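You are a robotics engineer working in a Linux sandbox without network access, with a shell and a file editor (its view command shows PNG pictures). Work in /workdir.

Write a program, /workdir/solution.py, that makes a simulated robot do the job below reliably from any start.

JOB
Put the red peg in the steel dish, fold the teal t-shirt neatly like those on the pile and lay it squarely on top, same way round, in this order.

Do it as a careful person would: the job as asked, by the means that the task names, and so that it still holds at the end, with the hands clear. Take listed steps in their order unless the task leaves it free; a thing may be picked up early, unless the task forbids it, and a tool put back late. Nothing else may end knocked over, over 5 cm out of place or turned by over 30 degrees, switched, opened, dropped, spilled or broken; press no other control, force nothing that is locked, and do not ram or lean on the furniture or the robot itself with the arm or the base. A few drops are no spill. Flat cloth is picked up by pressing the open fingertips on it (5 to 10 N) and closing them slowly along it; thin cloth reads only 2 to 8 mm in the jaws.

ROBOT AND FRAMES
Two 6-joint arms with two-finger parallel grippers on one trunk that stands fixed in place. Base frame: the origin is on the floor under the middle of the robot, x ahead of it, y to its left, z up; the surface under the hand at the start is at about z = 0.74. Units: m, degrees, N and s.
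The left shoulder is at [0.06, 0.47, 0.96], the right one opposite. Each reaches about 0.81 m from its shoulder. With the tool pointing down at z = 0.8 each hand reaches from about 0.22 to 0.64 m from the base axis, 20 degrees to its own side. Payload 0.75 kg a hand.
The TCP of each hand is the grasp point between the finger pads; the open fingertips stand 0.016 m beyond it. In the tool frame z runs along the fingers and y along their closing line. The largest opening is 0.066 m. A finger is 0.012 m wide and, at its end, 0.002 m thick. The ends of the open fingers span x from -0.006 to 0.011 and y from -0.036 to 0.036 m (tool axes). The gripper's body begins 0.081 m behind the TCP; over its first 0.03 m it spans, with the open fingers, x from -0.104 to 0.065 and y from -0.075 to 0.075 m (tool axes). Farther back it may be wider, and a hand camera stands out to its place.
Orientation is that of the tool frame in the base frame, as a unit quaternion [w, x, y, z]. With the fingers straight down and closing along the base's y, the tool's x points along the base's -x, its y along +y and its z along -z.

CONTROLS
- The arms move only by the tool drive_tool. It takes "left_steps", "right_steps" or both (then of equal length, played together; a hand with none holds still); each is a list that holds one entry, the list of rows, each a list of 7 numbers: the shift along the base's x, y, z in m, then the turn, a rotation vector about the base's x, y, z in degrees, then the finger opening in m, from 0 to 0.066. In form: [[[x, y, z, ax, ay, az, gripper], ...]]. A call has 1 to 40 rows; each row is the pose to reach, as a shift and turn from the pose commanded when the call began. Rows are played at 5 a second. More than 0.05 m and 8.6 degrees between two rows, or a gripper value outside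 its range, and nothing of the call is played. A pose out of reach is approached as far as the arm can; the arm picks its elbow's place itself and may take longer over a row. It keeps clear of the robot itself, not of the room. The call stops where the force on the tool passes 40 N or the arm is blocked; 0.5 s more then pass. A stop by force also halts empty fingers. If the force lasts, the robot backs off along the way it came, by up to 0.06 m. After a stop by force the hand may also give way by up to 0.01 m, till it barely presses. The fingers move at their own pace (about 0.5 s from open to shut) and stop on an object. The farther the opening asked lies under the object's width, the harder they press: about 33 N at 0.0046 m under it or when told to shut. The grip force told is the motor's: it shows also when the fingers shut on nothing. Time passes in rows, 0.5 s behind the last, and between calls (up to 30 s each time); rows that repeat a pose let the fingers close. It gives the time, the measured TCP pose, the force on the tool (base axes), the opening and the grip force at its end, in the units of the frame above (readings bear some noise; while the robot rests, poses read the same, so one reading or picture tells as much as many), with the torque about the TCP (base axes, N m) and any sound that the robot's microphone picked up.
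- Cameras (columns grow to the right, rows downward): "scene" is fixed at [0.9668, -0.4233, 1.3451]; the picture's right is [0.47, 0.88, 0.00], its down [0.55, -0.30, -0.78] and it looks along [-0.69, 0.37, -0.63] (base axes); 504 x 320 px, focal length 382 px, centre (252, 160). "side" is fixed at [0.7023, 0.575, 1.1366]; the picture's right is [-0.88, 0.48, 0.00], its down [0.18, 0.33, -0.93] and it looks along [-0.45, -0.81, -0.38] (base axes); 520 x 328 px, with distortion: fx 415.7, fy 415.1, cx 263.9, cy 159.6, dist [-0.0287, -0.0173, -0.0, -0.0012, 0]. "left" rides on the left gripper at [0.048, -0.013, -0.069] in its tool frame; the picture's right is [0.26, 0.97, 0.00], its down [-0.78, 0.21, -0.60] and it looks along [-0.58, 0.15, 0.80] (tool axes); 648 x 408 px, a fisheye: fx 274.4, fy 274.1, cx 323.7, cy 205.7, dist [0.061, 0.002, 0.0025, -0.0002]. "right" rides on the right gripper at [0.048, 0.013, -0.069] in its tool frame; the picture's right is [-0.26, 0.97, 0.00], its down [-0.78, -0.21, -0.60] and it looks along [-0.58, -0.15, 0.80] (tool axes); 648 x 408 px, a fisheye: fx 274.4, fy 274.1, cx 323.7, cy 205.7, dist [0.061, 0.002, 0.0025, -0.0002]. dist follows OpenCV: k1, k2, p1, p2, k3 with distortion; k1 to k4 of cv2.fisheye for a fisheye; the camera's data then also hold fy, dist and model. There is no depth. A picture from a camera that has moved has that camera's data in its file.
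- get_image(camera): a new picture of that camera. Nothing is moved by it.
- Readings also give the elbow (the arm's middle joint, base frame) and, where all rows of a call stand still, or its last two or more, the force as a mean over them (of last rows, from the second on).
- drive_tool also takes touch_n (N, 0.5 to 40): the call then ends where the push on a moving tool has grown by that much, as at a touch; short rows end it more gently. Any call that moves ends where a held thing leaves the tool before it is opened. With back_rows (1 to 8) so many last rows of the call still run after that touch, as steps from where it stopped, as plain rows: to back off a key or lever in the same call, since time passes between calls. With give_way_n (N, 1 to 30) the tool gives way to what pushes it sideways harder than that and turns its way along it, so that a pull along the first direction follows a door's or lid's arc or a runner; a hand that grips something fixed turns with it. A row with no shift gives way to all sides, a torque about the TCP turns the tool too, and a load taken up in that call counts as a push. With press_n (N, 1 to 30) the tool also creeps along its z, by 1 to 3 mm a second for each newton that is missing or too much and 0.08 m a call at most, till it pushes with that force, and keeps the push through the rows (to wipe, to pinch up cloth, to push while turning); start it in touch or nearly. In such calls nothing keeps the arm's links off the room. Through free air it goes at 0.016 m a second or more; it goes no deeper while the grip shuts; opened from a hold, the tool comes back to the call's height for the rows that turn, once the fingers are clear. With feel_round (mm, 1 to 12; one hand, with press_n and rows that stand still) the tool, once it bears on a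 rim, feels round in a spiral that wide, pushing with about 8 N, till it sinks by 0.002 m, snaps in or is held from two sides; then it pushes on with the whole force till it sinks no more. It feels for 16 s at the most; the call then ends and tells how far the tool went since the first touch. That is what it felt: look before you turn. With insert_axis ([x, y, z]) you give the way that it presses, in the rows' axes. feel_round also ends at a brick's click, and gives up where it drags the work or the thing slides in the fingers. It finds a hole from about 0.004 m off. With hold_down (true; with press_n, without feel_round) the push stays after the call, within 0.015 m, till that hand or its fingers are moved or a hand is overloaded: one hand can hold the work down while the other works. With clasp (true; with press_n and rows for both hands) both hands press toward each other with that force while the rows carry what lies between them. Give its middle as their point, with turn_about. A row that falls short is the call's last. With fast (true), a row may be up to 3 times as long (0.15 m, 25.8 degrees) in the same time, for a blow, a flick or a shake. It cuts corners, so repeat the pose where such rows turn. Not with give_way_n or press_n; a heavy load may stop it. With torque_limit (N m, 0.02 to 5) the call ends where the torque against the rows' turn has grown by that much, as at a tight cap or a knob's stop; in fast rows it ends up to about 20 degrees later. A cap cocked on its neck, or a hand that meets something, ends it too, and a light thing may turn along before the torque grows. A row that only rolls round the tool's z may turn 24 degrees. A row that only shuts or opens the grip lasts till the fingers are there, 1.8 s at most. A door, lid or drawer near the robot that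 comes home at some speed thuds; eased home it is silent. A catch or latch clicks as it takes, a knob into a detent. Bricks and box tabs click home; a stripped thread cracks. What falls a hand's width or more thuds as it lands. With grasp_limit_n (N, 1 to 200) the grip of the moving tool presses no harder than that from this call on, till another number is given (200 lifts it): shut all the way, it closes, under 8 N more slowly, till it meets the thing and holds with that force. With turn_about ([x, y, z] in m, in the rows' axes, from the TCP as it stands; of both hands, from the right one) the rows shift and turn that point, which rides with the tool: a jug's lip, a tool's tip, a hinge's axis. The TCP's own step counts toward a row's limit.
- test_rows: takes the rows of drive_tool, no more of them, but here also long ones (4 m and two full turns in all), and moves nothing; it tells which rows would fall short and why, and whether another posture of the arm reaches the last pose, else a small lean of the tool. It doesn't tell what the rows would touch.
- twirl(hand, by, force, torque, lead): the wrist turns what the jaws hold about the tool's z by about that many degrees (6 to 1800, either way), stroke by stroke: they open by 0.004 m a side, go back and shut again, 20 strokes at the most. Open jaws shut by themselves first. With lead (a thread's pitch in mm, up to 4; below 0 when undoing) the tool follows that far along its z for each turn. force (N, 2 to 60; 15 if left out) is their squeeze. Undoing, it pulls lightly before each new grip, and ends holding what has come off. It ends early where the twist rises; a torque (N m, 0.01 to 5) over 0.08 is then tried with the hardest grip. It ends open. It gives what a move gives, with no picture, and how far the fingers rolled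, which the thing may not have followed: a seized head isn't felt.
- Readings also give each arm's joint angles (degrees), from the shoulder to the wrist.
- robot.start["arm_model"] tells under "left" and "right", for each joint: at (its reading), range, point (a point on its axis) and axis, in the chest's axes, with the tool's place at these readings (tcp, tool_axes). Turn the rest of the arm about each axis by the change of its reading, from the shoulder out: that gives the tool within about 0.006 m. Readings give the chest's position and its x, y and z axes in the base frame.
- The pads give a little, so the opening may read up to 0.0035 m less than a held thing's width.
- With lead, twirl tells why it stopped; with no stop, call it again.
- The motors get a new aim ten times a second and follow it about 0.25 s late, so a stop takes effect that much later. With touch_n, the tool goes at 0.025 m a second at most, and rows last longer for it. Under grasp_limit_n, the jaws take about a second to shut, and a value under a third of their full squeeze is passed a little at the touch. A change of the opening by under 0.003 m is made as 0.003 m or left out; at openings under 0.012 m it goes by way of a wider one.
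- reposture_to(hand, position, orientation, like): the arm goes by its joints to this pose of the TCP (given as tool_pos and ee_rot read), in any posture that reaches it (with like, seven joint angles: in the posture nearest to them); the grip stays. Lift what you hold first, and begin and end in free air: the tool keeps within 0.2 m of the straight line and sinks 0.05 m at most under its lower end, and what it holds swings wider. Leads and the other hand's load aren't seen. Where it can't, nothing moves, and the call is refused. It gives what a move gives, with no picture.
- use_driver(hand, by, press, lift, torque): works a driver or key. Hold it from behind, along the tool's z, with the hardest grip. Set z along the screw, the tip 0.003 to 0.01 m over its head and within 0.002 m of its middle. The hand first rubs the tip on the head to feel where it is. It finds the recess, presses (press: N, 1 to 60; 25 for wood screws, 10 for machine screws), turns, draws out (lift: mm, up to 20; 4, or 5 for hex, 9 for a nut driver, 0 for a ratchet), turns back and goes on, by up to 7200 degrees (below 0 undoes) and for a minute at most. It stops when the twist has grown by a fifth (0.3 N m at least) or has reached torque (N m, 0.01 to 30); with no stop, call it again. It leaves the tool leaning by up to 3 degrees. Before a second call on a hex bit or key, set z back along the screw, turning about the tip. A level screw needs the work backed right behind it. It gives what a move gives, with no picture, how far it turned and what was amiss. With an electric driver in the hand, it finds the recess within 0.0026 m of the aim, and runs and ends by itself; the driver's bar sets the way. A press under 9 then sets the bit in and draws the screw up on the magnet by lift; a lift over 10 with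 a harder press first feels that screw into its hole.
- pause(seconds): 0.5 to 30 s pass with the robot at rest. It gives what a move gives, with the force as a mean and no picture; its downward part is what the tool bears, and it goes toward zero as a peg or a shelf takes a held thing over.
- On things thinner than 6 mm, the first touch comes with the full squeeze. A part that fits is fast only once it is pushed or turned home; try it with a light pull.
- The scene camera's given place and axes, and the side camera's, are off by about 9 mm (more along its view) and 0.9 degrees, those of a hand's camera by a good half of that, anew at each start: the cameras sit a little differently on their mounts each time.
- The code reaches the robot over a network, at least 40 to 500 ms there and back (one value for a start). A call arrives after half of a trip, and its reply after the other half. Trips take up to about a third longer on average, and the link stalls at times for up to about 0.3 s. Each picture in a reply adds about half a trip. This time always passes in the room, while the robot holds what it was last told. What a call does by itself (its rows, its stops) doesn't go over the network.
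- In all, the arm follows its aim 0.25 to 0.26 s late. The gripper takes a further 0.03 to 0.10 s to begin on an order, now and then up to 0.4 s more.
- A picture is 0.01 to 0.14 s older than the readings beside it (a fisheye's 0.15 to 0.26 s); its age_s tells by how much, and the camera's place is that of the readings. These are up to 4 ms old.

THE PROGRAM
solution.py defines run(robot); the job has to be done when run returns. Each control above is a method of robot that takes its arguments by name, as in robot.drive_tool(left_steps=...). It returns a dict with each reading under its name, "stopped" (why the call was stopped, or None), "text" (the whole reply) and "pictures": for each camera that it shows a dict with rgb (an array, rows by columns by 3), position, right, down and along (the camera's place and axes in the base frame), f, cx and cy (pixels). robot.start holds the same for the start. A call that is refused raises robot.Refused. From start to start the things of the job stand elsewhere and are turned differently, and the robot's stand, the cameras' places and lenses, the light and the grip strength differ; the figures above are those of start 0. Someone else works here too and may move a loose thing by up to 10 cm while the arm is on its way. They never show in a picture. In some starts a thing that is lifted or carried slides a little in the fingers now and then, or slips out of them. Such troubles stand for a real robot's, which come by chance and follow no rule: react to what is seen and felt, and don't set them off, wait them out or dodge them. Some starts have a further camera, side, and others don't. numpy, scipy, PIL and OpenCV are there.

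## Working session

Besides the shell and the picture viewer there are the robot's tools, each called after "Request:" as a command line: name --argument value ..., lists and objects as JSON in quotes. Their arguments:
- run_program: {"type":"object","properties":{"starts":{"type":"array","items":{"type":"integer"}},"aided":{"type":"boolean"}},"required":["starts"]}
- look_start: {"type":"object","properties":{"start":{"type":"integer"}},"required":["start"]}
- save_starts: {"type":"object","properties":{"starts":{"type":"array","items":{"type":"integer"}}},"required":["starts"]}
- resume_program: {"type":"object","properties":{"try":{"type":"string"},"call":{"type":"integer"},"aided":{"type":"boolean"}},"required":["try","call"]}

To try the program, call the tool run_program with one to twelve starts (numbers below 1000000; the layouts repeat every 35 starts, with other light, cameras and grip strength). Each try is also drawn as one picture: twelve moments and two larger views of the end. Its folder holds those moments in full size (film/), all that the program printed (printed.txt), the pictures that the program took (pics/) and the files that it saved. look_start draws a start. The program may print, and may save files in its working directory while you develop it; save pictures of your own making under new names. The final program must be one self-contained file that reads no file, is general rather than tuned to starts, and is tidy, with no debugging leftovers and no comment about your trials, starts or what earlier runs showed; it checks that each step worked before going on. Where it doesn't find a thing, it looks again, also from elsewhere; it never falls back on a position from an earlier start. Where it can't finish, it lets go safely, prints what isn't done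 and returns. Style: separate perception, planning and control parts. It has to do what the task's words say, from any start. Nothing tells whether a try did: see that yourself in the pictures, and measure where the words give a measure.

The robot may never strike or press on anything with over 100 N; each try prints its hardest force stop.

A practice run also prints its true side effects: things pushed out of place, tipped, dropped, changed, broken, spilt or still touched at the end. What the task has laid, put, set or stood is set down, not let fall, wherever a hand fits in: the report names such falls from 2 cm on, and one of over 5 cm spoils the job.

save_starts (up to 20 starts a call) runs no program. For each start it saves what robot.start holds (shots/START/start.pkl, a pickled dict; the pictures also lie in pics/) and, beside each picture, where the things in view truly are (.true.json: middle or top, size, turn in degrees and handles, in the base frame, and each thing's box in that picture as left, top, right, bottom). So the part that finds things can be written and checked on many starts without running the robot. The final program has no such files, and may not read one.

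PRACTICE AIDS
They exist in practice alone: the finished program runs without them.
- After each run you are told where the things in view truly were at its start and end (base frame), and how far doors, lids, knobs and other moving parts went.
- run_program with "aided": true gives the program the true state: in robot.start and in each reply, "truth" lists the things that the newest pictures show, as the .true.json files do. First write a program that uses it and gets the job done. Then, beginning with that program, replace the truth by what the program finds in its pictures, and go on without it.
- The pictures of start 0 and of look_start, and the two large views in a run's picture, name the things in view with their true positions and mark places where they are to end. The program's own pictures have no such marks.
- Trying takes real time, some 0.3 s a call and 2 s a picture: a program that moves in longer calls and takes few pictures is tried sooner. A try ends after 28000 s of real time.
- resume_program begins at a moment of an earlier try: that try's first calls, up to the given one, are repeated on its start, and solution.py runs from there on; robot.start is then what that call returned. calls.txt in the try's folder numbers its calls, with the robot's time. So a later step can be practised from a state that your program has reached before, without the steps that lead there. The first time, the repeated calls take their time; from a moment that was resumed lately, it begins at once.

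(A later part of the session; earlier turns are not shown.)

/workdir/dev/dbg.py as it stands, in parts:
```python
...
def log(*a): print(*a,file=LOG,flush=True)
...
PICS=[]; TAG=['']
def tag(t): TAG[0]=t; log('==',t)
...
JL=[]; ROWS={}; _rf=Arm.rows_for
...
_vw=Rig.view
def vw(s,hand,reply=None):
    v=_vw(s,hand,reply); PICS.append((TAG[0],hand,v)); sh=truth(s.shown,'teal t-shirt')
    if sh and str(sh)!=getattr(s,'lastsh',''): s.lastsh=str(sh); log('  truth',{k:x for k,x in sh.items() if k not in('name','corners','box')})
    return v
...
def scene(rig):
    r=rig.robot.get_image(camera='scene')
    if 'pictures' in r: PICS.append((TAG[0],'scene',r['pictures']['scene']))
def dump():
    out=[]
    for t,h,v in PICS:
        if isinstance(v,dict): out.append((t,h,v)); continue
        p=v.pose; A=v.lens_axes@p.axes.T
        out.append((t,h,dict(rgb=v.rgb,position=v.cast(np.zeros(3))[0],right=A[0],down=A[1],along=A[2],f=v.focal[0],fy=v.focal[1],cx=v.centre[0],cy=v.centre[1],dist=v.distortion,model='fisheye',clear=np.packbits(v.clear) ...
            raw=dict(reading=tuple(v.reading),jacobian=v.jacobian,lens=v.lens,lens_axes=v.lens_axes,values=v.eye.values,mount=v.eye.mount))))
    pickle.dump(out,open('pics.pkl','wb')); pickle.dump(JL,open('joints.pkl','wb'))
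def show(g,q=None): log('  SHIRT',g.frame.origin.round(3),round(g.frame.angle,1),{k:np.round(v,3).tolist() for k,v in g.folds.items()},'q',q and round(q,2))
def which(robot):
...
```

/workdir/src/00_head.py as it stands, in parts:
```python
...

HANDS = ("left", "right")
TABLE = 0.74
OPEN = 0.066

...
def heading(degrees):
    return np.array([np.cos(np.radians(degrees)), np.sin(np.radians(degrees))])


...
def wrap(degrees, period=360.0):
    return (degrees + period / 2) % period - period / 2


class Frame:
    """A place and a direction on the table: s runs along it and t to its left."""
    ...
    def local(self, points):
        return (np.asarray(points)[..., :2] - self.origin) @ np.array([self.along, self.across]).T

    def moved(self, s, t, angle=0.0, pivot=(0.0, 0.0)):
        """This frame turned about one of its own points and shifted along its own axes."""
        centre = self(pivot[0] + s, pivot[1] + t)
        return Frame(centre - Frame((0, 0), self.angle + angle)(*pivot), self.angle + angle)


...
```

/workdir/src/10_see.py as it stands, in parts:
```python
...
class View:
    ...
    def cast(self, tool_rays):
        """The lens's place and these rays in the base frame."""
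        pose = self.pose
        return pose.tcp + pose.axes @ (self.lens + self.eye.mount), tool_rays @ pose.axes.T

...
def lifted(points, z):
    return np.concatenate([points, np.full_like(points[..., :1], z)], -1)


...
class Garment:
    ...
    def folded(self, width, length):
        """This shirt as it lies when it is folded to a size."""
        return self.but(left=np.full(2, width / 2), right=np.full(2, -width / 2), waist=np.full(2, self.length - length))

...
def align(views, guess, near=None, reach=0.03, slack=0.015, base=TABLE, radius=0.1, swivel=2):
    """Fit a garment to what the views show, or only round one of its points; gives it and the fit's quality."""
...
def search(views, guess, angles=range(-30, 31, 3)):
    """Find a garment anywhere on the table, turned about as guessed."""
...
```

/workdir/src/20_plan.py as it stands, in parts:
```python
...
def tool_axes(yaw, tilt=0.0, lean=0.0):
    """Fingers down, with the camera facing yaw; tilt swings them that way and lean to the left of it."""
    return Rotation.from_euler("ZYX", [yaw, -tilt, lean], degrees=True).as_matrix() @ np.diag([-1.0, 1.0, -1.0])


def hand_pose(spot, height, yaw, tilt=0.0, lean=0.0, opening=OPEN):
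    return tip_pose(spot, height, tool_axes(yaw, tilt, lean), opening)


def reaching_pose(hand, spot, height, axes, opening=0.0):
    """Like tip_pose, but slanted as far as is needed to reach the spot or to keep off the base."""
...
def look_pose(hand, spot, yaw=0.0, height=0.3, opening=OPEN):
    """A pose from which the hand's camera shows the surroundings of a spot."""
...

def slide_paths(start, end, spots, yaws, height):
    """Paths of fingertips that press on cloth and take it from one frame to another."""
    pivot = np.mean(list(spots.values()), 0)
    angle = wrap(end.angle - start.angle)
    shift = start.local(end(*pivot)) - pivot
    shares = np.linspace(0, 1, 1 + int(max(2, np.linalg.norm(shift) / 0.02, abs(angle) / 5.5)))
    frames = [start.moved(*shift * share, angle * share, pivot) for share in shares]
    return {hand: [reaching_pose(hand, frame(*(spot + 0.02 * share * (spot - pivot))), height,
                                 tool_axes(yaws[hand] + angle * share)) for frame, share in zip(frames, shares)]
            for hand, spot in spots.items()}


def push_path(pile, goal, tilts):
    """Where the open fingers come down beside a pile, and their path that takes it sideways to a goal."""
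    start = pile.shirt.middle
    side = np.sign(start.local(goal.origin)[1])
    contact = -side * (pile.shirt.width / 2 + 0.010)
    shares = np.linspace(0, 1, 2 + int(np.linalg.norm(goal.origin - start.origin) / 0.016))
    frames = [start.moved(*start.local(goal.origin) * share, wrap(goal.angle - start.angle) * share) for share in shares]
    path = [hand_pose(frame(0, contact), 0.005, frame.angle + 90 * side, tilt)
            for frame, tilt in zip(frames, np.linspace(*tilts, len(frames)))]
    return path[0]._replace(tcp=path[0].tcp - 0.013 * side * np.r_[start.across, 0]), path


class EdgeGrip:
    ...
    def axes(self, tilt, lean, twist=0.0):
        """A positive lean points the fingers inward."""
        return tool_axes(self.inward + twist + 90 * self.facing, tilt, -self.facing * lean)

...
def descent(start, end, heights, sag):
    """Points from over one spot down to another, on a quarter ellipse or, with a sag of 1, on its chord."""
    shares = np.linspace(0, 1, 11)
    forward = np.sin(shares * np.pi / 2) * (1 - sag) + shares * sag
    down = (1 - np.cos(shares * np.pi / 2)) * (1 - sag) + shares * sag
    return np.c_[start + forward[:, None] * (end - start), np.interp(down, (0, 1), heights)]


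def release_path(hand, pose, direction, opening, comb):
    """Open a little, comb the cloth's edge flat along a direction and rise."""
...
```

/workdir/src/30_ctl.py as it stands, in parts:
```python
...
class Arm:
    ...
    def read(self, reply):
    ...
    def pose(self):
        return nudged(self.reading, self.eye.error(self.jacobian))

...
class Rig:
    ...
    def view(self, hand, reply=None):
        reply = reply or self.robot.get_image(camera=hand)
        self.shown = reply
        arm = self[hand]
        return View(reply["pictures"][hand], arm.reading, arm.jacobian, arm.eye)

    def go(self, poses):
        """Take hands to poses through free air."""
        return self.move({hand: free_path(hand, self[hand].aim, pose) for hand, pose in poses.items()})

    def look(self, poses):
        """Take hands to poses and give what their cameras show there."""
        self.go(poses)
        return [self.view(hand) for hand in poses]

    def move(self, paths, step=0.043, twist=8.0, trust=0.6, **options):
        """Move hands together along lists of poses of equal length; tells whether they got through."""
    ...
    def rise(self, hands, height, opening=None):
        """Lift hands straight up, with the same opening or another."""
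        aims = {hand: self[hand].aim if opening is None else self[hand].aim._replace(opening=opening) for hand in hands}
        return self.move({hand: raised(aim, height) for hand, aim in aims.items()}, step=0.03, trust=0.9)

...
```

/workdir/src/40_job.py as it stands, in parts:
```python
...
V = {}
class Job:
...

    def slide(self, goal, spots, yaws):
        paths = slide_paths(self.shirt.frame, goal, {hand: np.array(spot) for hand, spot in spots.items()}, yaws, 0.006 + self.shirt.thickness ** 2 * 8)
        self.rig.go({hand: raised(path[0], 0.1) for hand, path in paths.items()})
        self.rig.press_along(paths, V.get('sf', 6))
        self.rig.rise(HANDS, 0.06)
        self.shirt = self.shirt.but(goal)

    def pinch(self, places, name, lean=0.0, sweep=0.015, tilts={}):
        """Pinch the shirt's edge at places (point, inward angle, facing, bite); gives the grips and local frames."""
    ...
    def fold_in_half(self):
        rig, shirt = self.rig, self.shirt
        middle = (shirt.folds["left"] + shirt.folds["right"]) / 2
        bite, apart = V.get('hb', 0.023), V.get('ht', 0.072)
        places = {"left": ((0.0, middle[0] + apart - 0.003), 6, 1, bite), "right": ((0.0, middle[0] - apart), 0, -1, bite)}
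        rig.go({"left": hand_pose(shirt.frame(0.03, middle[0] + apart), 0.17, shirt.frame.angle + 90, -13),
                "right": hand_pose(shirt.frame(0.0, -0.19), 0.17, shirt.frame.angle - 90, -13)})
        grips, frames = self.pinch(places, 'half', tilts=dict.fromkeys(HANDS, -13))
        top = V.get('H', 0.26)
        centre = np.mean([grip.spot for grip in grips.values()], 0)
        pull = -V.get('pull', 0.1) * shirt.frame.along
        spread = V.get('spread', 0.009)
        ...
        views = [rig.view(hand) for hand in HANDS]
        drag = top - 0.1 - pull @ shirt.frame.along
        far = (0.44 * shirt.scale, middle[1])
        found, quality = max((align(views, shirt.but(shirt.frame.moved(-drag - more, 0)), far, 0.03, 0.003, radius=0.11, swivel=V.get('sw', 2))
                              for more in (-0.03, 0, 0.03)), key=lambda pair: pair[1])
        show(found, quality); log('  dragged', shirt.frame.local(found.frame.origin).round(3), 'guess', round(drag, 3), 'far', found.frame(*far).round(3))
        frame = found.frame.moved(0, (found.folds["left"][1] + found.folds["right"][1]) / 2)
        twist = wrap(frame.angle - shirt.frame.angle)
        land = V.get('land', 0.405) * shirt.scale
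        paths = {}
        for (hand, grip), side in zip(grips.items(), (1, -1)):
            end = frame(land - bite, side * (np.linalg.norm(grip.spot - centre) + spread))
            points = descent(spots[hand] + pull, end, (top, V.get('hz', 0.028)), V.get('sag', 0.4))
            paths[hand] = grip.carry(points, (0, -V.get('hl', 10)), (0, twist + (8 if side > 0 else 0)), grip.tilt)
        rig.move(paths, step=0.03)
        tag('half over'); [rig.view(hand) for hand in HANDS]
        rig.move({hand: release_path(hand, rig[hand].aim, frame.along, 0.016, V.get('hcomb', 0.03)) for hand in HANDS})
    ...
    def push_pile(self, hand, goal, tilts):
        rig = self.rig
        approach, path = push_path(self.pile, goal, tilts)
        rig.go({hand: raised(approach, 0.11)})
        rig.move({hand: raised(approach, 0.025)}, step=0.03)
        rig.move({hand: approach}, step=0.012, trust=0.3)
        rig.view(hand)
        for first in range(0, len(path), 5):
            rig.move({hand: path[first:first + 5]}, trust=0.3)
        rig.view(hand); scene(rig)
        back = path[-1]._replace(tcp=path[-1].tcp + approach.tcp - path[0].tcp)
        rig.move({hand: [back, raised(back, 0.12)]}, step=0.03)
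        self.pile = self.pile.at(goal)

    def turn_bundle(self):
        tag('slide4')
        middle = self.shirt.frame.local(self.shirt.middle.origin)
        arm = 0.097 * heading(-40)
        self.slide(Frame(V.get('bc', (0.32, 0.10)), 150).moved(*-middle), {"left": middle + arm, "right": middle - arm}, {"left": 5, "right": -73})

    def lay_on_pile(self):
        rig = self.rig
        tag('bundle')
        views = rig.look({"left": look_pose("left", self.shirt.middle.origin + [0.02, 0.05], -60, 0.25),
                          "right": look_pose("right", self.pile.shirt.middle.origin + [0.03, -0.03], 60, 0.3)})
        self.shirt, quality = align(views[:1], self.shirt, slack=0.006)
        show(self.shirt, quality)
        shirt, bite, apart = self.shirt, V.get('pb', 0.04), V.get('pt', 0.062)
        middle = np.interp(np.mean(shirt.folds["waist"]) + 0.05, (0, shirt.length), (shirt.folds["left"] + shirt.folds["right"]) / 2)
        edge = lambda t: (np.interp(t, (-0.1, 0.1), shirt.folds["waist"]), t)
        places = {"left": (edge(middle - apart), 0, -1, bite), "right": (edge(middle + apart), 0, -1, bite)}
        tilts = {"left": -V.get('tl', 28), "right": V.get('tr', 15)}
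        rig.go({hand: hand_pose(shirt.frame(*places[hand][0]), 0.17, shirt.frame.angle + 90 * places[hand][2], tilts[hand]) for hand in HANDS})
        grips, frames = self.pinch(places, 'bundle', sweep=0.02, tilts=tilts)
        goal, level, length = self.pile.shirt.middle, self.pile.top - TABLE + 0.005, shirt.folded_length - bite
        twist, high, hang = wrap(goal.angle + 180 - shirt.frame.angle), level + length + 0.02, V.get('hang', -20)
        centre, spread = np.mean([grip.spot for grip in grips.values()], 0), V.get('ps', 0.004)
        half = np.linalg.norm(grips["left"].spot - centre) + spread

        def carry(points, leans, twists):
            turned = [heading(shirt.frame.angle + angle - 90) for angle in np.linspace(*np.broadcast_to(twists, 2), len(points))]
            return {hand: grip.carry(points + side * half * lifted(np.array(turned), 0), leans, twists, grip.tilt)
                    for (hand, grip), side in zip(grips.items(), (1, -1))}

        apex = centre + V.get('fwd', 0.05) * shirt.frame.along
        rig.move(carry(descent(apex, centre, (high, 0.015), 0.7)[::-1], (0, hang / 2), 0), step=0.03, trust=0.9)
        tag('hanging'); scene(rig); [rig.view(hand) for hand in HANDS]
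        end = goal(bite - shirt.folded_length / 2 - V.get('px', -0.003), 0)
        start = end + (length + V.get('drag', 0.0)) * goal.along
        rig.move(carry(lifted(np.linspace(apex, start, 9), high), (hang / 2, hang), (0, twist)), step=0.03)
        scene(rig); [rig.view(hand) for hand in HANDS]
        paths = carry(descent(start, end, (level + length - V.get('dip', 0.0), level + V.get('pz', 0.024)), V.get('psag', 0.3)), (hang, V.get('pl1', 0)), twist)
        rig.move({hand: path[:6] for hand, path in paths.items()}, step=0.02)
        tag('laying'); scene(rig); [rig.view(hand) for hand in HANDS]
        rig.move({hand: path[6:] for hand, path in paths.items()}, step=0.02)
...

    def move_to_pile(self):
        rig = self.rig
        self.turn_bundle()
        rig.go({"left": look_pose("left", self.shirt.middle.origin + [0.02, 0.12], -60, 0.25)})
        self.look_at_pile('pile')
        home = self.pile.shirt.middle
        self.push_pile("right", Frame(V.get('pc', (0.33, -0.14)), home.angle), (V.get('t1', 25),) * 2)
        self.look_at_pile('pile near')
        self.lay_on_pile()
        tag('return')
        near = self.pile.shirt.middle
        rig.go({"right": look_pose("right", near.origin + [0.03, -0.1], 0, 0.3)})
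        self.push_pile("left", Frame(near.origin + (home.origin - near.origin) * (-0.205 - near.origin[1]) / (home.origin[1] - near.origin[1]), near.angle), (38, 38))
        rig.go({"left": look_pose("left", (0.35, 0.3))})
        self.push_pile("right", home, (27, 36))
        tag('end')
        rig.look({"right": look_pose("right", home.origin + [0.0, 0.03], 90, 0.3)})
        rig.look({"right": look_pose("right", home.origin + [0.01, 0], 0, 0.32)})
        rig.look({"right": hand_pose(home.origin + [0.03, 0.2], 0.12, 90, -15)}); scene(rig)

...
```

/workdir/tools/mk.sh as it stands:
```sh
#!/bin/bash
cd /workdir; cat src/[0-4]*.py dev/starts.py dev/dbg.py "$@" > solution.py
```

View /workdir/viz/m1.png

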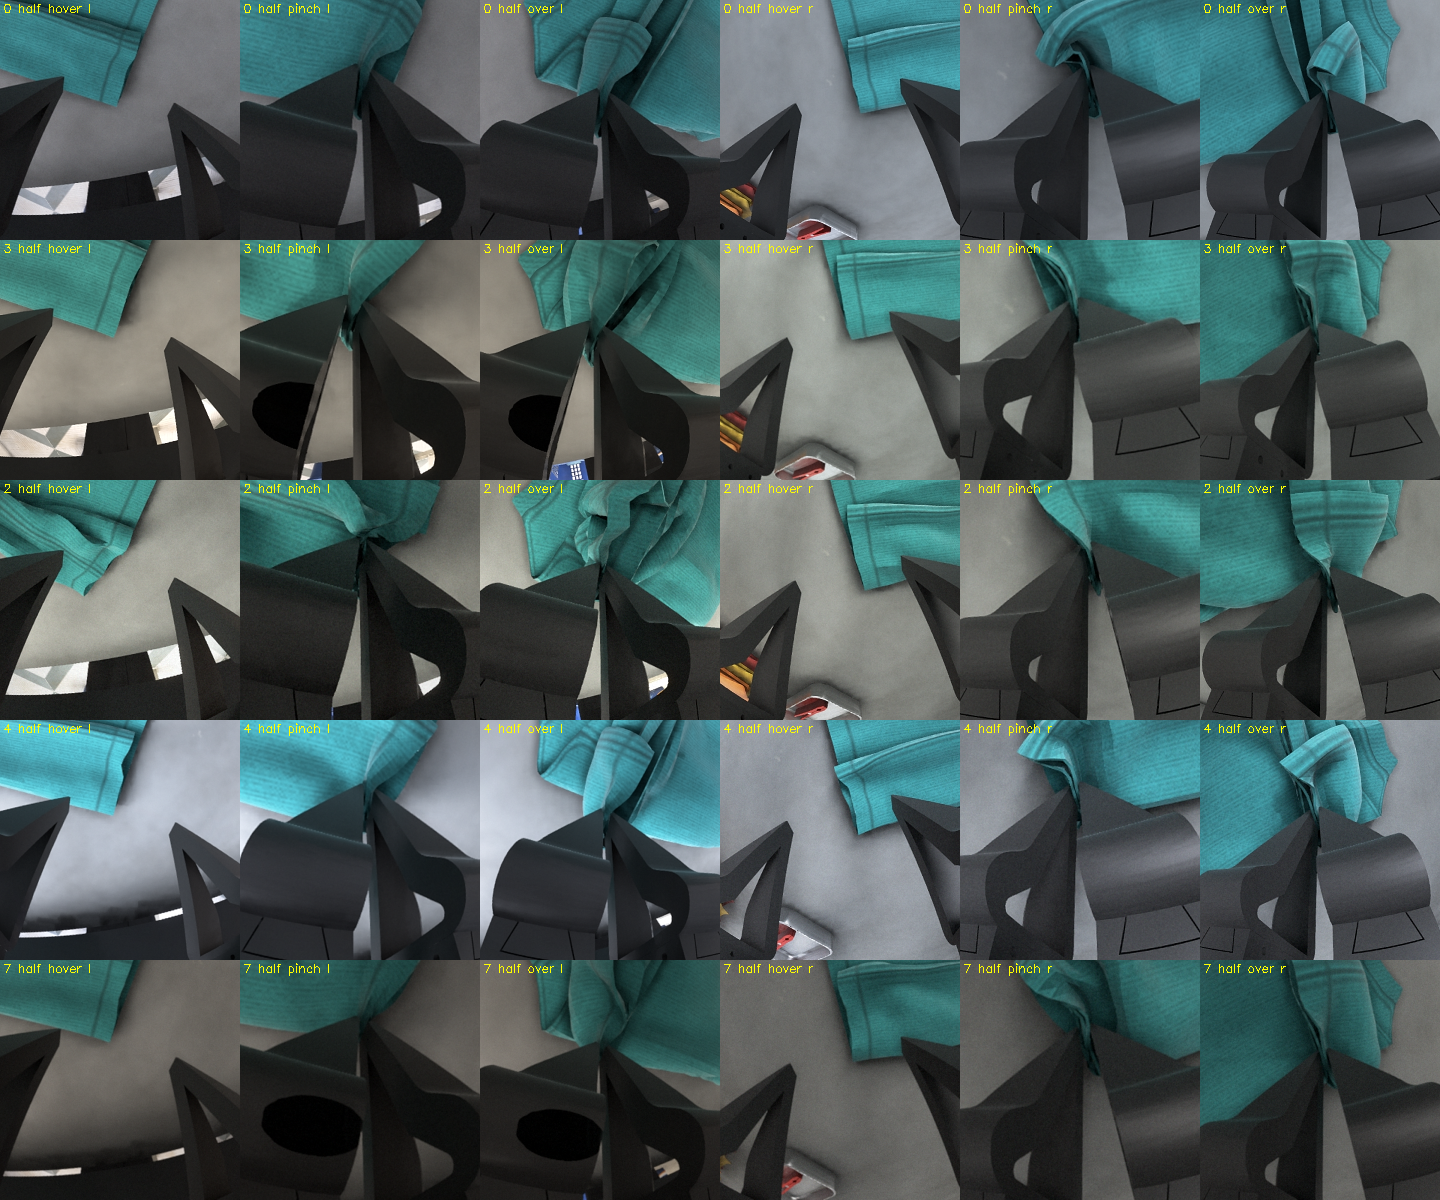

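```bash
cd /workdir && for k in 0 1 2 3 4 5 6 7 8 9 10 11; do echo "-- $k"; awk '/^== half$/{f=1} /^== bundle hover/{f=0} /^== pile$/{g=1} /^== bundle$/{g=0} f&&!g' runs/019_start$k/log.txt | grep -E "SHIRT|w 0.0$" | sed -n '1p;6,9p;12p' | cut -c1-140; done
```

```text
-- 0
  SHIRT [ 0.249 -0.326] 64.1 {'left': [0.083, 0.102], 'right': [-0.082, -0.097], 'waist': [0.223, 0.235]} q 0.93
t=215.7 left tip [0.48  0.024 0.75 ] err [-4.  4. -4.] dR [ 0.8  0.7 -0.3] F [-12.3  12.    4.8] w 0.0
t=215.7 right tip [ 0.305 -0.063  0.751] err [-3. -3. -1.] dR [-0.4  0.1  0.1] F [-4.9 -5.6  7.4] w 0.0
t=221.1 left tip [0.299 0.183 0.744] err [ 19. -15.  -9.] dR [-0.4 -3.3  0.1] F [ 9.8 -8.5 14.9] w 0.0
t=221.1 right tip [0.356 0.006 0.75 ] err [ 6.  3. -3.] dR [0.1 1.3 0.3] F [ -6.4 -12.8  10.9] w 0.0
  SHIRT [ 0.61  -0.096] 143.8 {'left': [0.082, 0.105], 'right': [-0.077, -0.098], 'waist': [0.228, 0.237]} q 0.9
-- 1
  SHIRT [ 0.244 -0.333] 64.0 {'left': [0.083, 0.104], 'right': [-0.074, -0.092], 'waist': [0.231, 0.236]} q 0.91
t=173.9 left tip [0.475 0.02  0.752] err [-4.  3. -1.] dR [0.5 0.4 0. ] F [-5.3  4.8  6.3] w 0.0
t=173.9 right tip [ 0.297 -0.067  0.75 ] err [-5. -5. -2.] dR [-0.8  0.3  0.2] F [ -8.3 -14.6   6.4] w 0.0
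t=179.0 left tip [0.297 0.183 0.747] err [ 17. -16.  -6.] dR [-0.7 -3.  -0.2] F [ 12.3 -11.1  15.5] w 0.0
t=179.0 right tip [0.353 0.006 0.749] err [ 4.  4. -3.] dR [-0.2  1.1  0.2] F [-11.1 -19.1   9.8] w 0.0
  SHIRT [ 0.617 -0.09 ] 144.7 {'left': [0.082, 0.104], 'right': [-0.071, -0.094], 'waist': [0.233, 0.24]} q 0.94
-- 2
  SHIRT [ 0.276 -0.361] 63.8 {'left': [0.105, 0.106], 'right': [-0.066, -0.105], 'waist': [0.234, 0.254]} q 0.82
t=175.6 left tip [ 0.502 -0.004  0.749] err [-7.  2. -5.] dR [ 0.8  1.  -0.4] F [-15.   15.1   6.6] w 0.0
t=175.6 right tip [ 0.328 -0.09   0.75 ] err [-4. -5. -2.] dR [-1.1 -0.   0.1] F [ -6.9 -10.1   5.5] w 0.0
t=181.1 left tip [0.305 0.177 0.742] err [ 25. -21. -10.] dR [-0.8 -3.2  0.6] F [ 12.4 -11.   15.6] w 0.0
t=181.1 right tip [0.356 0.006 0.749] err [ 8.  4. -3.] dR [0.2 1.2 0.2] F [ -8.7 -16.3  11.9] w 0.0
  SHIRT [ 0.593 -0.146] 133.0 {'left': [0.104, 0.105], 'right': [-0.057, -0.106], 'waist': [0.242, 0.259]} q 0.71
-- 3
  SHIRT [ 0.267 -0.336] 63.7 {'left': [0.098, 0.09], 'right': [-0.092, -0.097], 'waist': [0.217, 0.227]} q 0.88
t=175.3 left tip [0.501 0.008 0.754] err [-5.  2. -0.] dR [0.7 0.2 0.1] F [-14.6  13.6   9.4] w 0.0
t=175.3 right tip [ 0.324 -0.077  0.75 ] err [-4. -5. -2.] dR [-0.7  0.1  0.2] F [-7.5 -9.9  6.2] w 0.0
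t=180.8 left tip [0.303 0.18  0.75 ] err [ 23. -19.  -3.] dR [-0.6 -3.   0.4] F [ 12.4 -10.3  16.6] w 0.0
t=180.8 right tip [0.355 0.005 0.748] err [ 6.  2. -5.] dR [0.2 1.2 0.5] F [ -8.6 -16.2  10.2] w 0.0
  SHIRT [ 0.592 -0.118] 138.5 {'left': [0.1, 0.088], 'right': [-0.09, -0.096], 'waist': [0.226, 0.228]} q 0.86
-- 4
  SHIRT [ 0.213 -0.326] 58.9 {'left': [0.067, 0.106], 'right': [-0.089, -0.086], 'waist': [0.242, 0.241]} q 0.89
t=172.0 left tip [0.48  0.005 0.753] err [-4.  1. -0.] dR [ 0.4  0.3 -0.4] F [-9.8 12.   8.6] w 0.0
t=172.0 right tip [ 0.299 -0.065  0.752] err [-3. -5. -1.] dR [-0.7 -0.1  0.4] F [ -6.9 -12.5   8.4] w 0.0
t=177.5 left tip [0.302 0.18  0.747] err [ 23. -19.  -5.] dR [-0.8 -2.9  0.3] F [10.5 -9.3 16. ] w 0.0
t=177.5 right tip [0.355 0.005 0.752] err [ 6.  3. -1.] dR [-0.1  1.5  0.6] F [ -9.7 -17.4  11.2] w 0.0
  SHIRT [ 0.595 -0.126] 138.9 {'left': [0.067, 0.109], 'right': [-0.091, -0.087], 'waist': [0.246, 0.237]} q 0.92
-- 5
  SHIRT [ 0.231 -0.311] 60.9 {'left': [0.095, 0.096], 'right': [-0.082, -0.095], 'waist': [0.223, 0.232]} q 0.87
t=204.2 left tip [0.479 0.023 0.752] err [-4.  1. -2.] dR [ 0.6 -0.  -0.2] F [ 2.9 -4.   4.4] w 0.0
t=204.2 right tip [ 0.3   -0.05   0.751] err [-2. -2. -1.] dR [-0.5 -0.3  0.4] F [-1.1  0.4  6. ] w 0.0
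t=209.8 left tip [0.297 0.183 0.748] err [ 18. -15.  -4.] dR [-0.7 -3.2  0.1] F [ 8.4 -6.2 12.6] w 0.0
t=209.8 right tip [0.352 0.004 0.748] err [ 3.  2. -5.] dR [0.1 2.2 0.1] F [-10.5 -17.2  10.6] w 0.0
  SHIRT [ 0.608 -0.083] 146.5 {'left': [0.096, 0.097], 'right': [-0.077, -0.102], 'waist': [0.233, 0.233]} q 0.9
-- 6
  SHIRT [ 0.249 -0.34 ] 64.6 {'left': [0.09, 0.104], 'right': [-0.067, -0.09], 'waist': [0.221, 0.233]} q 0.88
t=177.5 left tip [0.47  0.016 0.748] err [-4.  5. -5.] dR [1.3 0.5 0.2] F [-16.2  18.    6.6] w 0.0
t=177.5 right tip [ 0.295 -0.074  0.751] err [-3. -4. -1.] dR [-0.8 -0.2  0.3] F [-4.5 -6.5  6.2] w 0.0
t=182.8 left tip [0.3   0.181 0.744] err [ 20. -17.  -9.] dR [-1.1 -3.6  0.2] F [ 9.8 -7.8 15.8] w 0.0
t=182.8 right tip [0.354 0.007 0.748] err [ 4.  5. -4.] dR [0.1 0.8 0.4] F [-12.1 -20.3  10.5] w 0.0
  SHIRT [ 0.614 -0.092] 143.9 {'left': [0.091, 0.108], 'right': [-0.064, -0.095], 'waist': [0.228, 0.238]} q 0.92
-- 7
  SHIRT [ 0.26  -0.336] 64.8 {'left': [0.085, 0.087], 'right': [-0.08, -0.099], 'waist': [0.23, 0.235]} q 0.88
t=191.7 left tip [0.491 0.017 0.751] err [-5.  3. -2.] dR [ 0.9  0.5 -0. ] F [-16.   14.8   7.3] w 0.0
t=191.7 right tip [ 0.317 -0.068  0.753] err [-2. -1.  0.] dR [ 0.1 -0.5  0.1] F [1.4 4.6 6.8] w 0.0
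t=197.2 left tip [0.299 0.18  0.754] err [ 19. -18.   1.] dR [-0.9 -3.   0.2] F [ 12.2 -11.   16.1] w 0.0
t=197.2 right tip [0.353 0.004 0.751] err [ 4.  2. -2.] dR [-0.1  1.5  0.5] F [-11.2 -18.6  10.5] w 0.0
  SHIRT [ 0.621 -0.062] 151.2 {'left': [0.085, 0.086], 'right': [-0.081, -0.098], 'waist': [0.231, 0.232]} q 0.94
-- 8
  SHIRT [ 0.2   -0.305] 55.0 {'left': [0.059, 0.103], 'right': [-0.103, -0.089], 'waist': [0.239, 0.227]} q 0.72
t=160.4 left tip [ 0.494 -0.004  0.755] err [-2.  0.  2.] dR [0.  0.  0.1] F [-0.7  0.5  6.6] w 0.0
t=160.4 right tip [ 0.305 -0.059  0.752] err [-3. -4. -1.] dR [-0.6  0.   0.3] F [ -7.9 -12.7   8.6] w 0.0
t=166.2 left tip [0.302 0.177 0.746] err [ 22. -21.  -6.] dR [-0.3 -3.3  0.1] F [ 11.9 -11.4  14.1] w 0.0
t=166.2 right tip [0.354 0.004 0.749] err [ 4.  2. -3.] dR [-0.5  1.7  0.1] F [ -6.8 -12.    9.6] w 0.0
  SHIRT [ 0.594 -0.135] 138.4 {'left': [0.059, 0.101], 'right': [-0.106, -0.092], 'waist': [0.247, 0.234]} q 0.92
-- 9
  SHIRT [ 0.245 -0.335] 66.3 {'left': [0.083, 0.08], 'right': [-0.094, -0.116], 'waist': [0.226, 0.241]} q 0.88
t=166.7 left tip [0.474 0.017 0.75 ] err [-5.  1. -3.] dR [ 0.6  0.4 -0.4] F [-1.4  1.5  4.4] w 0.0
t=166.7 right tip [ 0.304 -0.072  0.752] err [-2. -2.  0.] dR [-0.1 -0.3 -0. ] F [0.  1.4 5.7] w 0.0
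t=171.8 left tip [0.311 0.179 0.74 ] err [ 31. -19. -13.] dR [-2.1 -4.9 -0. ] F [21.6 -8.3 14.5] w 0.0
t=171.8 right tip [0.356 0.006 0.746] err [ 6.  4. -6.] dR [0.3 1.3 0.3] F [ -8.7 -14.8  11. ] w 0.0
  SHIRT [ 0.728 -0.052] 164.0 {'left': [0.086, 0.088], 'right': [-0.093, -0.106], 'waist': [0.23, 0.245]} q 0.78
-- 10
  SHIRT [ 0.24  -0.334] 64.0 {'left': [0.083, 0.099], 'right': [-0.095, -0.096], 'waist': [0.227, 0.237]} q 0.86
t=167.7 left tip [0.476 0.017 0.751] err [-5.  3. -2.] dR [0.6 0.4 0. ] F [-15.5  15.7   7.4] w 0.0
t=167.7 right tip [ 0.3   -0.07   0.751] err [-3. -4. -1.] dR [-0.6 -0.1 -0. ] F [-4.7 -5.2  6.1] w 0.0
t=173.0 left tip [0.3   0.179 0.749] err [ 20. -19.  -3.] dR [-1.  -3.5  0.6] F [12.1 -9.2 16.5] w 0.0
t=173.0 right tip [0.355 0.005 0.748] err [ 5.  3. -4.] dR [-0.   1.1  0.3] F [-11.2 -19.   10.4] w 0.0
  SHIRT [ 0.609 -0.094] 144.5 {'left': [0.083, 0.1], 'right': [-0.091, -0.103], 'waist': [0.232, 0.237]} q 0.89
-- 11
  SHIRT [ 0.254 -0.327] 62.6 {'left': [0.087, 0.11], 'right': [-0.064, -0.082], 'waist': [0.225, 0.235]} q 0.82
t=182.1 left tip [0.487 0.021 0.754] err [-3.  0.  0.] dR [ 0.2 -0.   0.1] F [ 2.4 -4.   6.3] w 0.0
t=182.1 right tip [ 0.308 -0.057  0.751] err [-3. -3. -1.] dR [-0.4  0.1  0.5] F [-3.4 -3.6  6.8] w 0.0
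t=187.3 left tip [0.3   0.182 0.75 ] err [ 21. -16.  -3.] dR [-0.5 -3.   0.3] F [ 11.8 -10.   15. ] w 0.0
t=187.3 right tip [0.356 0.006 0.747] err [ 6.  3. -5.] dR [0.3 1.3 0.5] F [-0.2 -1.6  9.6] w 0.0
  SHIRT [ 0.636 -0.054] 149.2 {'left': [0.083, 0.113], 'right': [-0.059, -0.087], 'waist': [0.233, 0.238]} q 0.91
```

```bash
cd /workdir && cp -r src src_old19 && python3 - <<'E'
import re
p='src/20_plan.py'; s=open(p).read()
s=s.replace('''def slide_paths(start, end, spots, yaws, height):''','''def slide_paths(start, end, spots, yaws, height, splay=0.0):''')
s=s.replace('''    return {hand: [reaching_pose(hand, frame(*(spot + 0.02 * share * (spot - pivot))), height,
                                 tool_axes(yaws[hand] + angle * share)) for frame, share in zip(frames, shares)]
            for hand, spot in spots.items()}
''','''    return {hand: [reaching_pose(hand, frame(*(spot + 0.02 * share * (spot - pivot))), height,
                                 tool_axes(yaws[hand] + angle * share, 0, -SIDE[hand] * splay))
                   for frame, share in zip(frames, shares)]
            for hand, spot in spots.items()}


def spots_abreast(shirt, direction):
    """Two spots well inside a folded shirt, in line with a direction on the table."""
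    line = heading(direction - shirt.frame.angle)
    room = np.array([shirt.folded_length / 2 - 0.036, shirt.width / 2 - 0.03])
    arm = line * min(room / (np.abs(line) + 1e-6))
    return {hand: shirt.frame.local(shirt.middle.origin) + SIDE[hand] * arm for hand in HANDS}
''')
s=s.replace("path = [hand_pose(frame(0, contact), 0.005, frame.angle + 90 * side, tilt)\n            for frame, tilt in zip(frames, np.linspace(*tilts, len(frames)))]",
"path = [hand_pose(frame(0, contact), 0.004, frame.angle + 90 * side, np.interp(i, (0, 5), tilts))\n            for i, frame in enumerate(frames)]")
s=s.replace("path[0].tcp - 0.013 * side","path[0].tcp - 0.010 * side")
open(p,'w').write(s)
p='src/00_head.py'; s=open(p).read()
s=s.replace('HANDS = ("left", "right")\n','HANDS = ("left", "right")\nSIDE = {"left": 1, "right": -1}\n')
open(p,'w').write(s)
p='src/40_job.py'; s=open(p).read()
s=s.replace('''    def slide(self, goal, spots, yaws):
        paths = slide_paths(self.shirt.frame, goal, {hand: np.array(spot) for hand, spot in spots.items()}, yaws, 0.006 + self.shirt.thickness ** 2 * 8)''','''    def slide(self, goal, spots, yaws, splay=0.0):
        paths = slide_paths(self.shirt.frame, goal, {hand: np.array(spot) for hand, spot in spots.items()}, yaws, 0.006 + self.shirt.thickness ** 2 * 8, splay)''')
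s=s.replace("V.get('hb', 0.023)","V.get('hb', 0.02)").replace("V.get('land', 0.405)","V.get('land', 0.402)")
a=s.index("        for first in range(0, len(path), 5):"); b=s.index("        rig.view(hand); scene(rig)\n        back")
s=s[:a]+'''        done = 0
        for _ in range(len(path) // 4 + 5):
            if done < len(path) and rig.move({hand: path[done:done + 4]}, trust=0.8):
                done += 4
            elif done < len(path):
                done = max(0, np.argmin([np.linalg.norm(pose.tcp - rig[hand].pose.tcp) for pose in path]) - 1)
'''+s[b:]
a=s.index("    def turn_bundle(self):"); b=s.index("    def move_to_pile(self):")
s=s[:a]+'''    def turn_bundle(self):
        rig, goal = self.rig, Frame(V.get('bc', (0.385, 0.10)), V.get('bh', 176))
        for _ in range(5):
            middle = self.shirt.middle
            angle, shift = wrap(goal.angle - middle.angle), goal.origin - middle.origin
            if abs(angle) < 14 and np.linalg.norm(shift) < 0.022:
                return
            tag('slide4')
            share = 1 / np.ceil(abs(angle) / V.get('mt', 66))
            angle, direction = angle * share, 85 - angle * share / 2
            spots = spots_abreast(self.shirt, direction)
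            self.slide(Frame(middle.origin + share * shift, middle.angle + angle).moved(*-np.mean(list(spots.values()), 0)),
                       spots, dict.fromkeys(HANDS, direction - 90), 14)
            tag('turned')
            views = rig.look({"left": look_pose("left", self.shirt.middle.origin + [0.0, 0.1], -80, 0.25),
                              "right": look_pose("right", self.shirt.middle.origin + [0.0, -0.13], 80, 0.25)})
            self.shirt, quality = search(views, self.shirt.folded(0.185, 0.225), np.linspace(-angle - np.sign(angle) * 8, np.sign(angle) * 12, 25))
            show(self.shirt, quality); log('  middle', self.shirt.middle.origin.round(3))

    def lay_on_pile(self):
        rig = self.rig
        tag('bundle')
        views = rig.look({"left": look_pose("left", self.shirt.middle.origin + [0.0, 0.03], -20, 0.25),
                          "right": look_pose("right", self.pile.shirt.middle.origin + [0.03, -0.03], 60, 0.3)})
        self.shirt, quality = align(views[:1], self.shirt, slack=0.006)
        show(self.shirt, quality)
        shirt, bite, apart = self.shirt, V.get('pb', 0.034), V.get('pt', 0.066)
        middle, top = (shirt.folds["left"][1] + shirt.folds["right"][1]) / 2, shirt.length - 0.01
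        places = {hand: ((top, middle - SIDE[hand] * apart), 180, 1, bite) for hand in HANDS}
        tilts = {"left": -V.get('tl', 28), "right": V.get('tr', 10)}
        rig.go({hand: hand_pose(shirt.frame(*places[hand][0]), 0.17, shirt.frame.angle - 90, tilts[hand]) for hand in HANDS})
        grips, frames = self.pinch(places, 'bundle', lean=V.get('plean', 0), sweep=0.02, tilts=tilts)
        goal, level, length = self.pile.shirt.middle, self.pile.top - TABLE + 0.005, top - bite - np.mean(shirt.folds["waist"])
        twist, high, hang = wrap(goal.angle + 180 - shirt.frame.angle), level + length + 0.045, V.get('hang', -10)
        centre, spread = np.mean([grip.spot for grip in grips.values()], 0), V.get('ps', 0.004)
        half = np.linalg.norm(grips["left"].spot - centre) + spread

        def carry(points, leans, twists):
            turned = np.array([heading(shirt.frame.angle + angle - 90) for angle in np.linspace(*np.broadcast_to(twists, 2), len(points))])
            return {hand: grip.carry(points + SIDE[hand] * half * lifted(turned, 0), leans, twists, grip.tilt)
                    for hand, grip in grips.items()}

        apex = centre - V.get('fwd', 0.07) * shirt.frame.along
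        rig.move(carry(descent(apex, centre, (high, 0.015), 0.5)[::-1], (grips["left"].lean, 0), 0), step=0.03, trust=0.9)
        tag('hanging'); scene(rig); [rig.view(hand) for hand in HANDS]
        end = goal(length - shirt.folded_length / 2 + V.get('px', 0.004), 0)
        start = end - (length - V.get('inset', 0.012)) * goal.along
        rig.move(carry(lifted(np.linspace(apex, start, 9)[[*range(9), 8, 8]], high), (0, hang), (0, twist)), step=0.02)
        scene(rig)
        paths = carry(descent(start, end, (level + length - V.get('dip', 0.0), level + V.get('pz', 0.022)), V.get('psag', 0.4)), (hang, V.get('pl1', -10)), twist)
        rig.move({hand: path[:6] for hand, path in paths.items()}, step=0.015)
        tag('laying'); scene(rig)
        rig.move({hand: path[6:] for hand, path in paths.items()}, step=0.02)
        tag('laid'); scene(rig); [rig.view(hand) for hand in HANDS]
        rig.move({hand: release_path(hand, rig[hand].aim, goal.along, V.get('pg', 0.022), V.get('pcomb', 0.03)) for hand in HANDS})
        tag('on pile')
        rig.go({"left": look_pose("left", goal.origin + [0.03, 0.3], 30, 0.2)})
        rig.look({"left": look_pose("left", goal.origin + [0.03, 0.25], -90, 0.22), "right": look_pose("right", goal.origin + [0.01, 0], 0, 0.32)})

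'''+s[b:]
s=s.replace("Frame(V.get('pc', (0.33, -0.14)), home.angle), (V.get('t1', 25),) * 2)","Frame(V.get('pc', (0.32, -0.14)), home.angle), (20, V.get('t1', 30)))")
s=s.replace('''rig.go({"left": look_pose("left", self.shirt.middle.origin + [0.02, 0.12], -60, 0.25)})
''','')
s=s.replace("        self.turn_bundle()\n                self.look","        self.turn_bundle()\n        self.look")
s=s.replace('''        rig.look({"right": look_pose("right", home.origin + [0.0, 0.03], 90, 0.3)})\n''','''        rig.rise(["right"], 0.08)\n''')
s=s.replace('''        rig.look({"right": hand_pose(home.origin + [0.03, 0.2], 0.12, 90, -15)}); scene(rig)''','''        tag('endside'); rig.look({"right": hand_pose(home.origin + [0.03, 0.22], 0.14, 90, -15)}); scene(rig)''')
open(p,'w').write(s)
p='dev/dbg.py'; s=open(p).read()
s=s.replace("v=_vw(s,hand,reply); PICS.append((TAG[0],hand,v));","v=_vw(s,hand,reply); PICS.append((TAG[0],hand,v if TAG[0]=='cal' else pack(v)));")
a=s.index("def dump():"); b=s.index("def show(")
s=s[:a]+'''def pack(v):
    if isinstance(v,dict): return v
    p=v.pose; A=v.lens_axes@p.axes.T
    return dict(rgb=v.rgb,position=v.cast(np.zeros(3))[0],right=A[0],down=A[1],along=A[2],f=v.focal[0],fy=v.focal[1],cx=v.centre[0],cy=v.centre[1],dist=v.distortion,model='fisheye',clear=np.packbits(v.clear),
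            raw=dict(reading=tuple(v.reading),jacobian=v.jacobian,lens=v.lens,lens_axes=v.lens_axes,values=v.eye.values,mount=v.eye.mount))
def dump():
    P=pickle.Pickler(open('pics.pkl','wb')); P.fast=True; P.dump([(t,h,pack(v)) for t,h,v in PICS]); del P; pickle.dump(JL,open('joints.pkl','wb'))
'''+s[b:]
open(p,'w').write(s)
E
cat > dev/var.py <<'E'
VAR={0:dict(),1:dict(pb=0.028),2:dict(pb=0.04),3:dict(psag=0.7),
4:dict(psag=0.1),5:dict(pt=0.074,hb=0.018),6:dict(pl1=0,hang=0,hb=0.018),7:dict(inset=0.0,dip=0.01),
8:dict(pz=0.014),9:dict(pz=0.03,pl1=-16,tl=33),10:dict(plean=6,bc=(0.395,0.1)),11:dict(ps=0.009,pcomb=0.015)}
E
tools/mk.sh dev/var.py && python3 tools/dry.py 0,5,9,10 2>&1 | tail -30; grep -n "self.turn_bundle" -A3 src/40_job.py | tail -5
```

```text
start 0 clock 263
   == turned 2   HANDS CLOSE 0.021
   == slide4 1   HANDS CLOSE 0.002
   == bundle hover 5   HANDS CLOSE 0.034
start 5 clock 260
   == turned 2   HANDS CLOSE 0.021
   == slide4 1   HANDS CLOSE 0.002
start 9 clock 260
   == turned 2   HANDS CLOSE 0.021
   == slide4 1   HANDS CLOSE 0.002
start 10 clock 261
   == turned 2   HANDS CLOSE 0.026
   == slide4 1   HANDS CLOSE 0.002
   == bundle hover 5   HANDS CLOSE 0.032
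273:        self.turn_bundle()
274-        self.look_at_pile('pile')
275-        home = self.pile.shirt.middle
276-        self.push_pile("right", Frame(V.get('pc', (0.32, -0.14)), home.angle), (20, V.get('t1', 30)))
```

```bash
cd /workdir && python3 - <<'E'
p='src/40_job.py'; s=open(p).read()
s=s.replace('''self.shirt.middle.origin + [0.0, 0.1], -80, 0.25),''','''self.shirt.middle.origin + [0.0, 0.04], -20, 0.25),''').replace('''self.shirt.middle.origin + [0.0, -0.13], 80, 0.25)''','''self.shirt.middle.origin + [0.0, -0.2], 0, 0.25)''')
open(p,'w').write(s)
E
tools/mk.sh dev/var.py && python3 tools/dry.py 0,3,6,9 2>&1 | tail -30
```

```text
start 0 clock 259
   == bundle hover 5   HANDS CLOSE 0.034
start 3 clock 258
   == bundle hover 5   HANDS CLOSE 0.034
start 6 clock 259
   == bundle hover 5   HANDS CLOSE 0.034
start 9 clock 255
```

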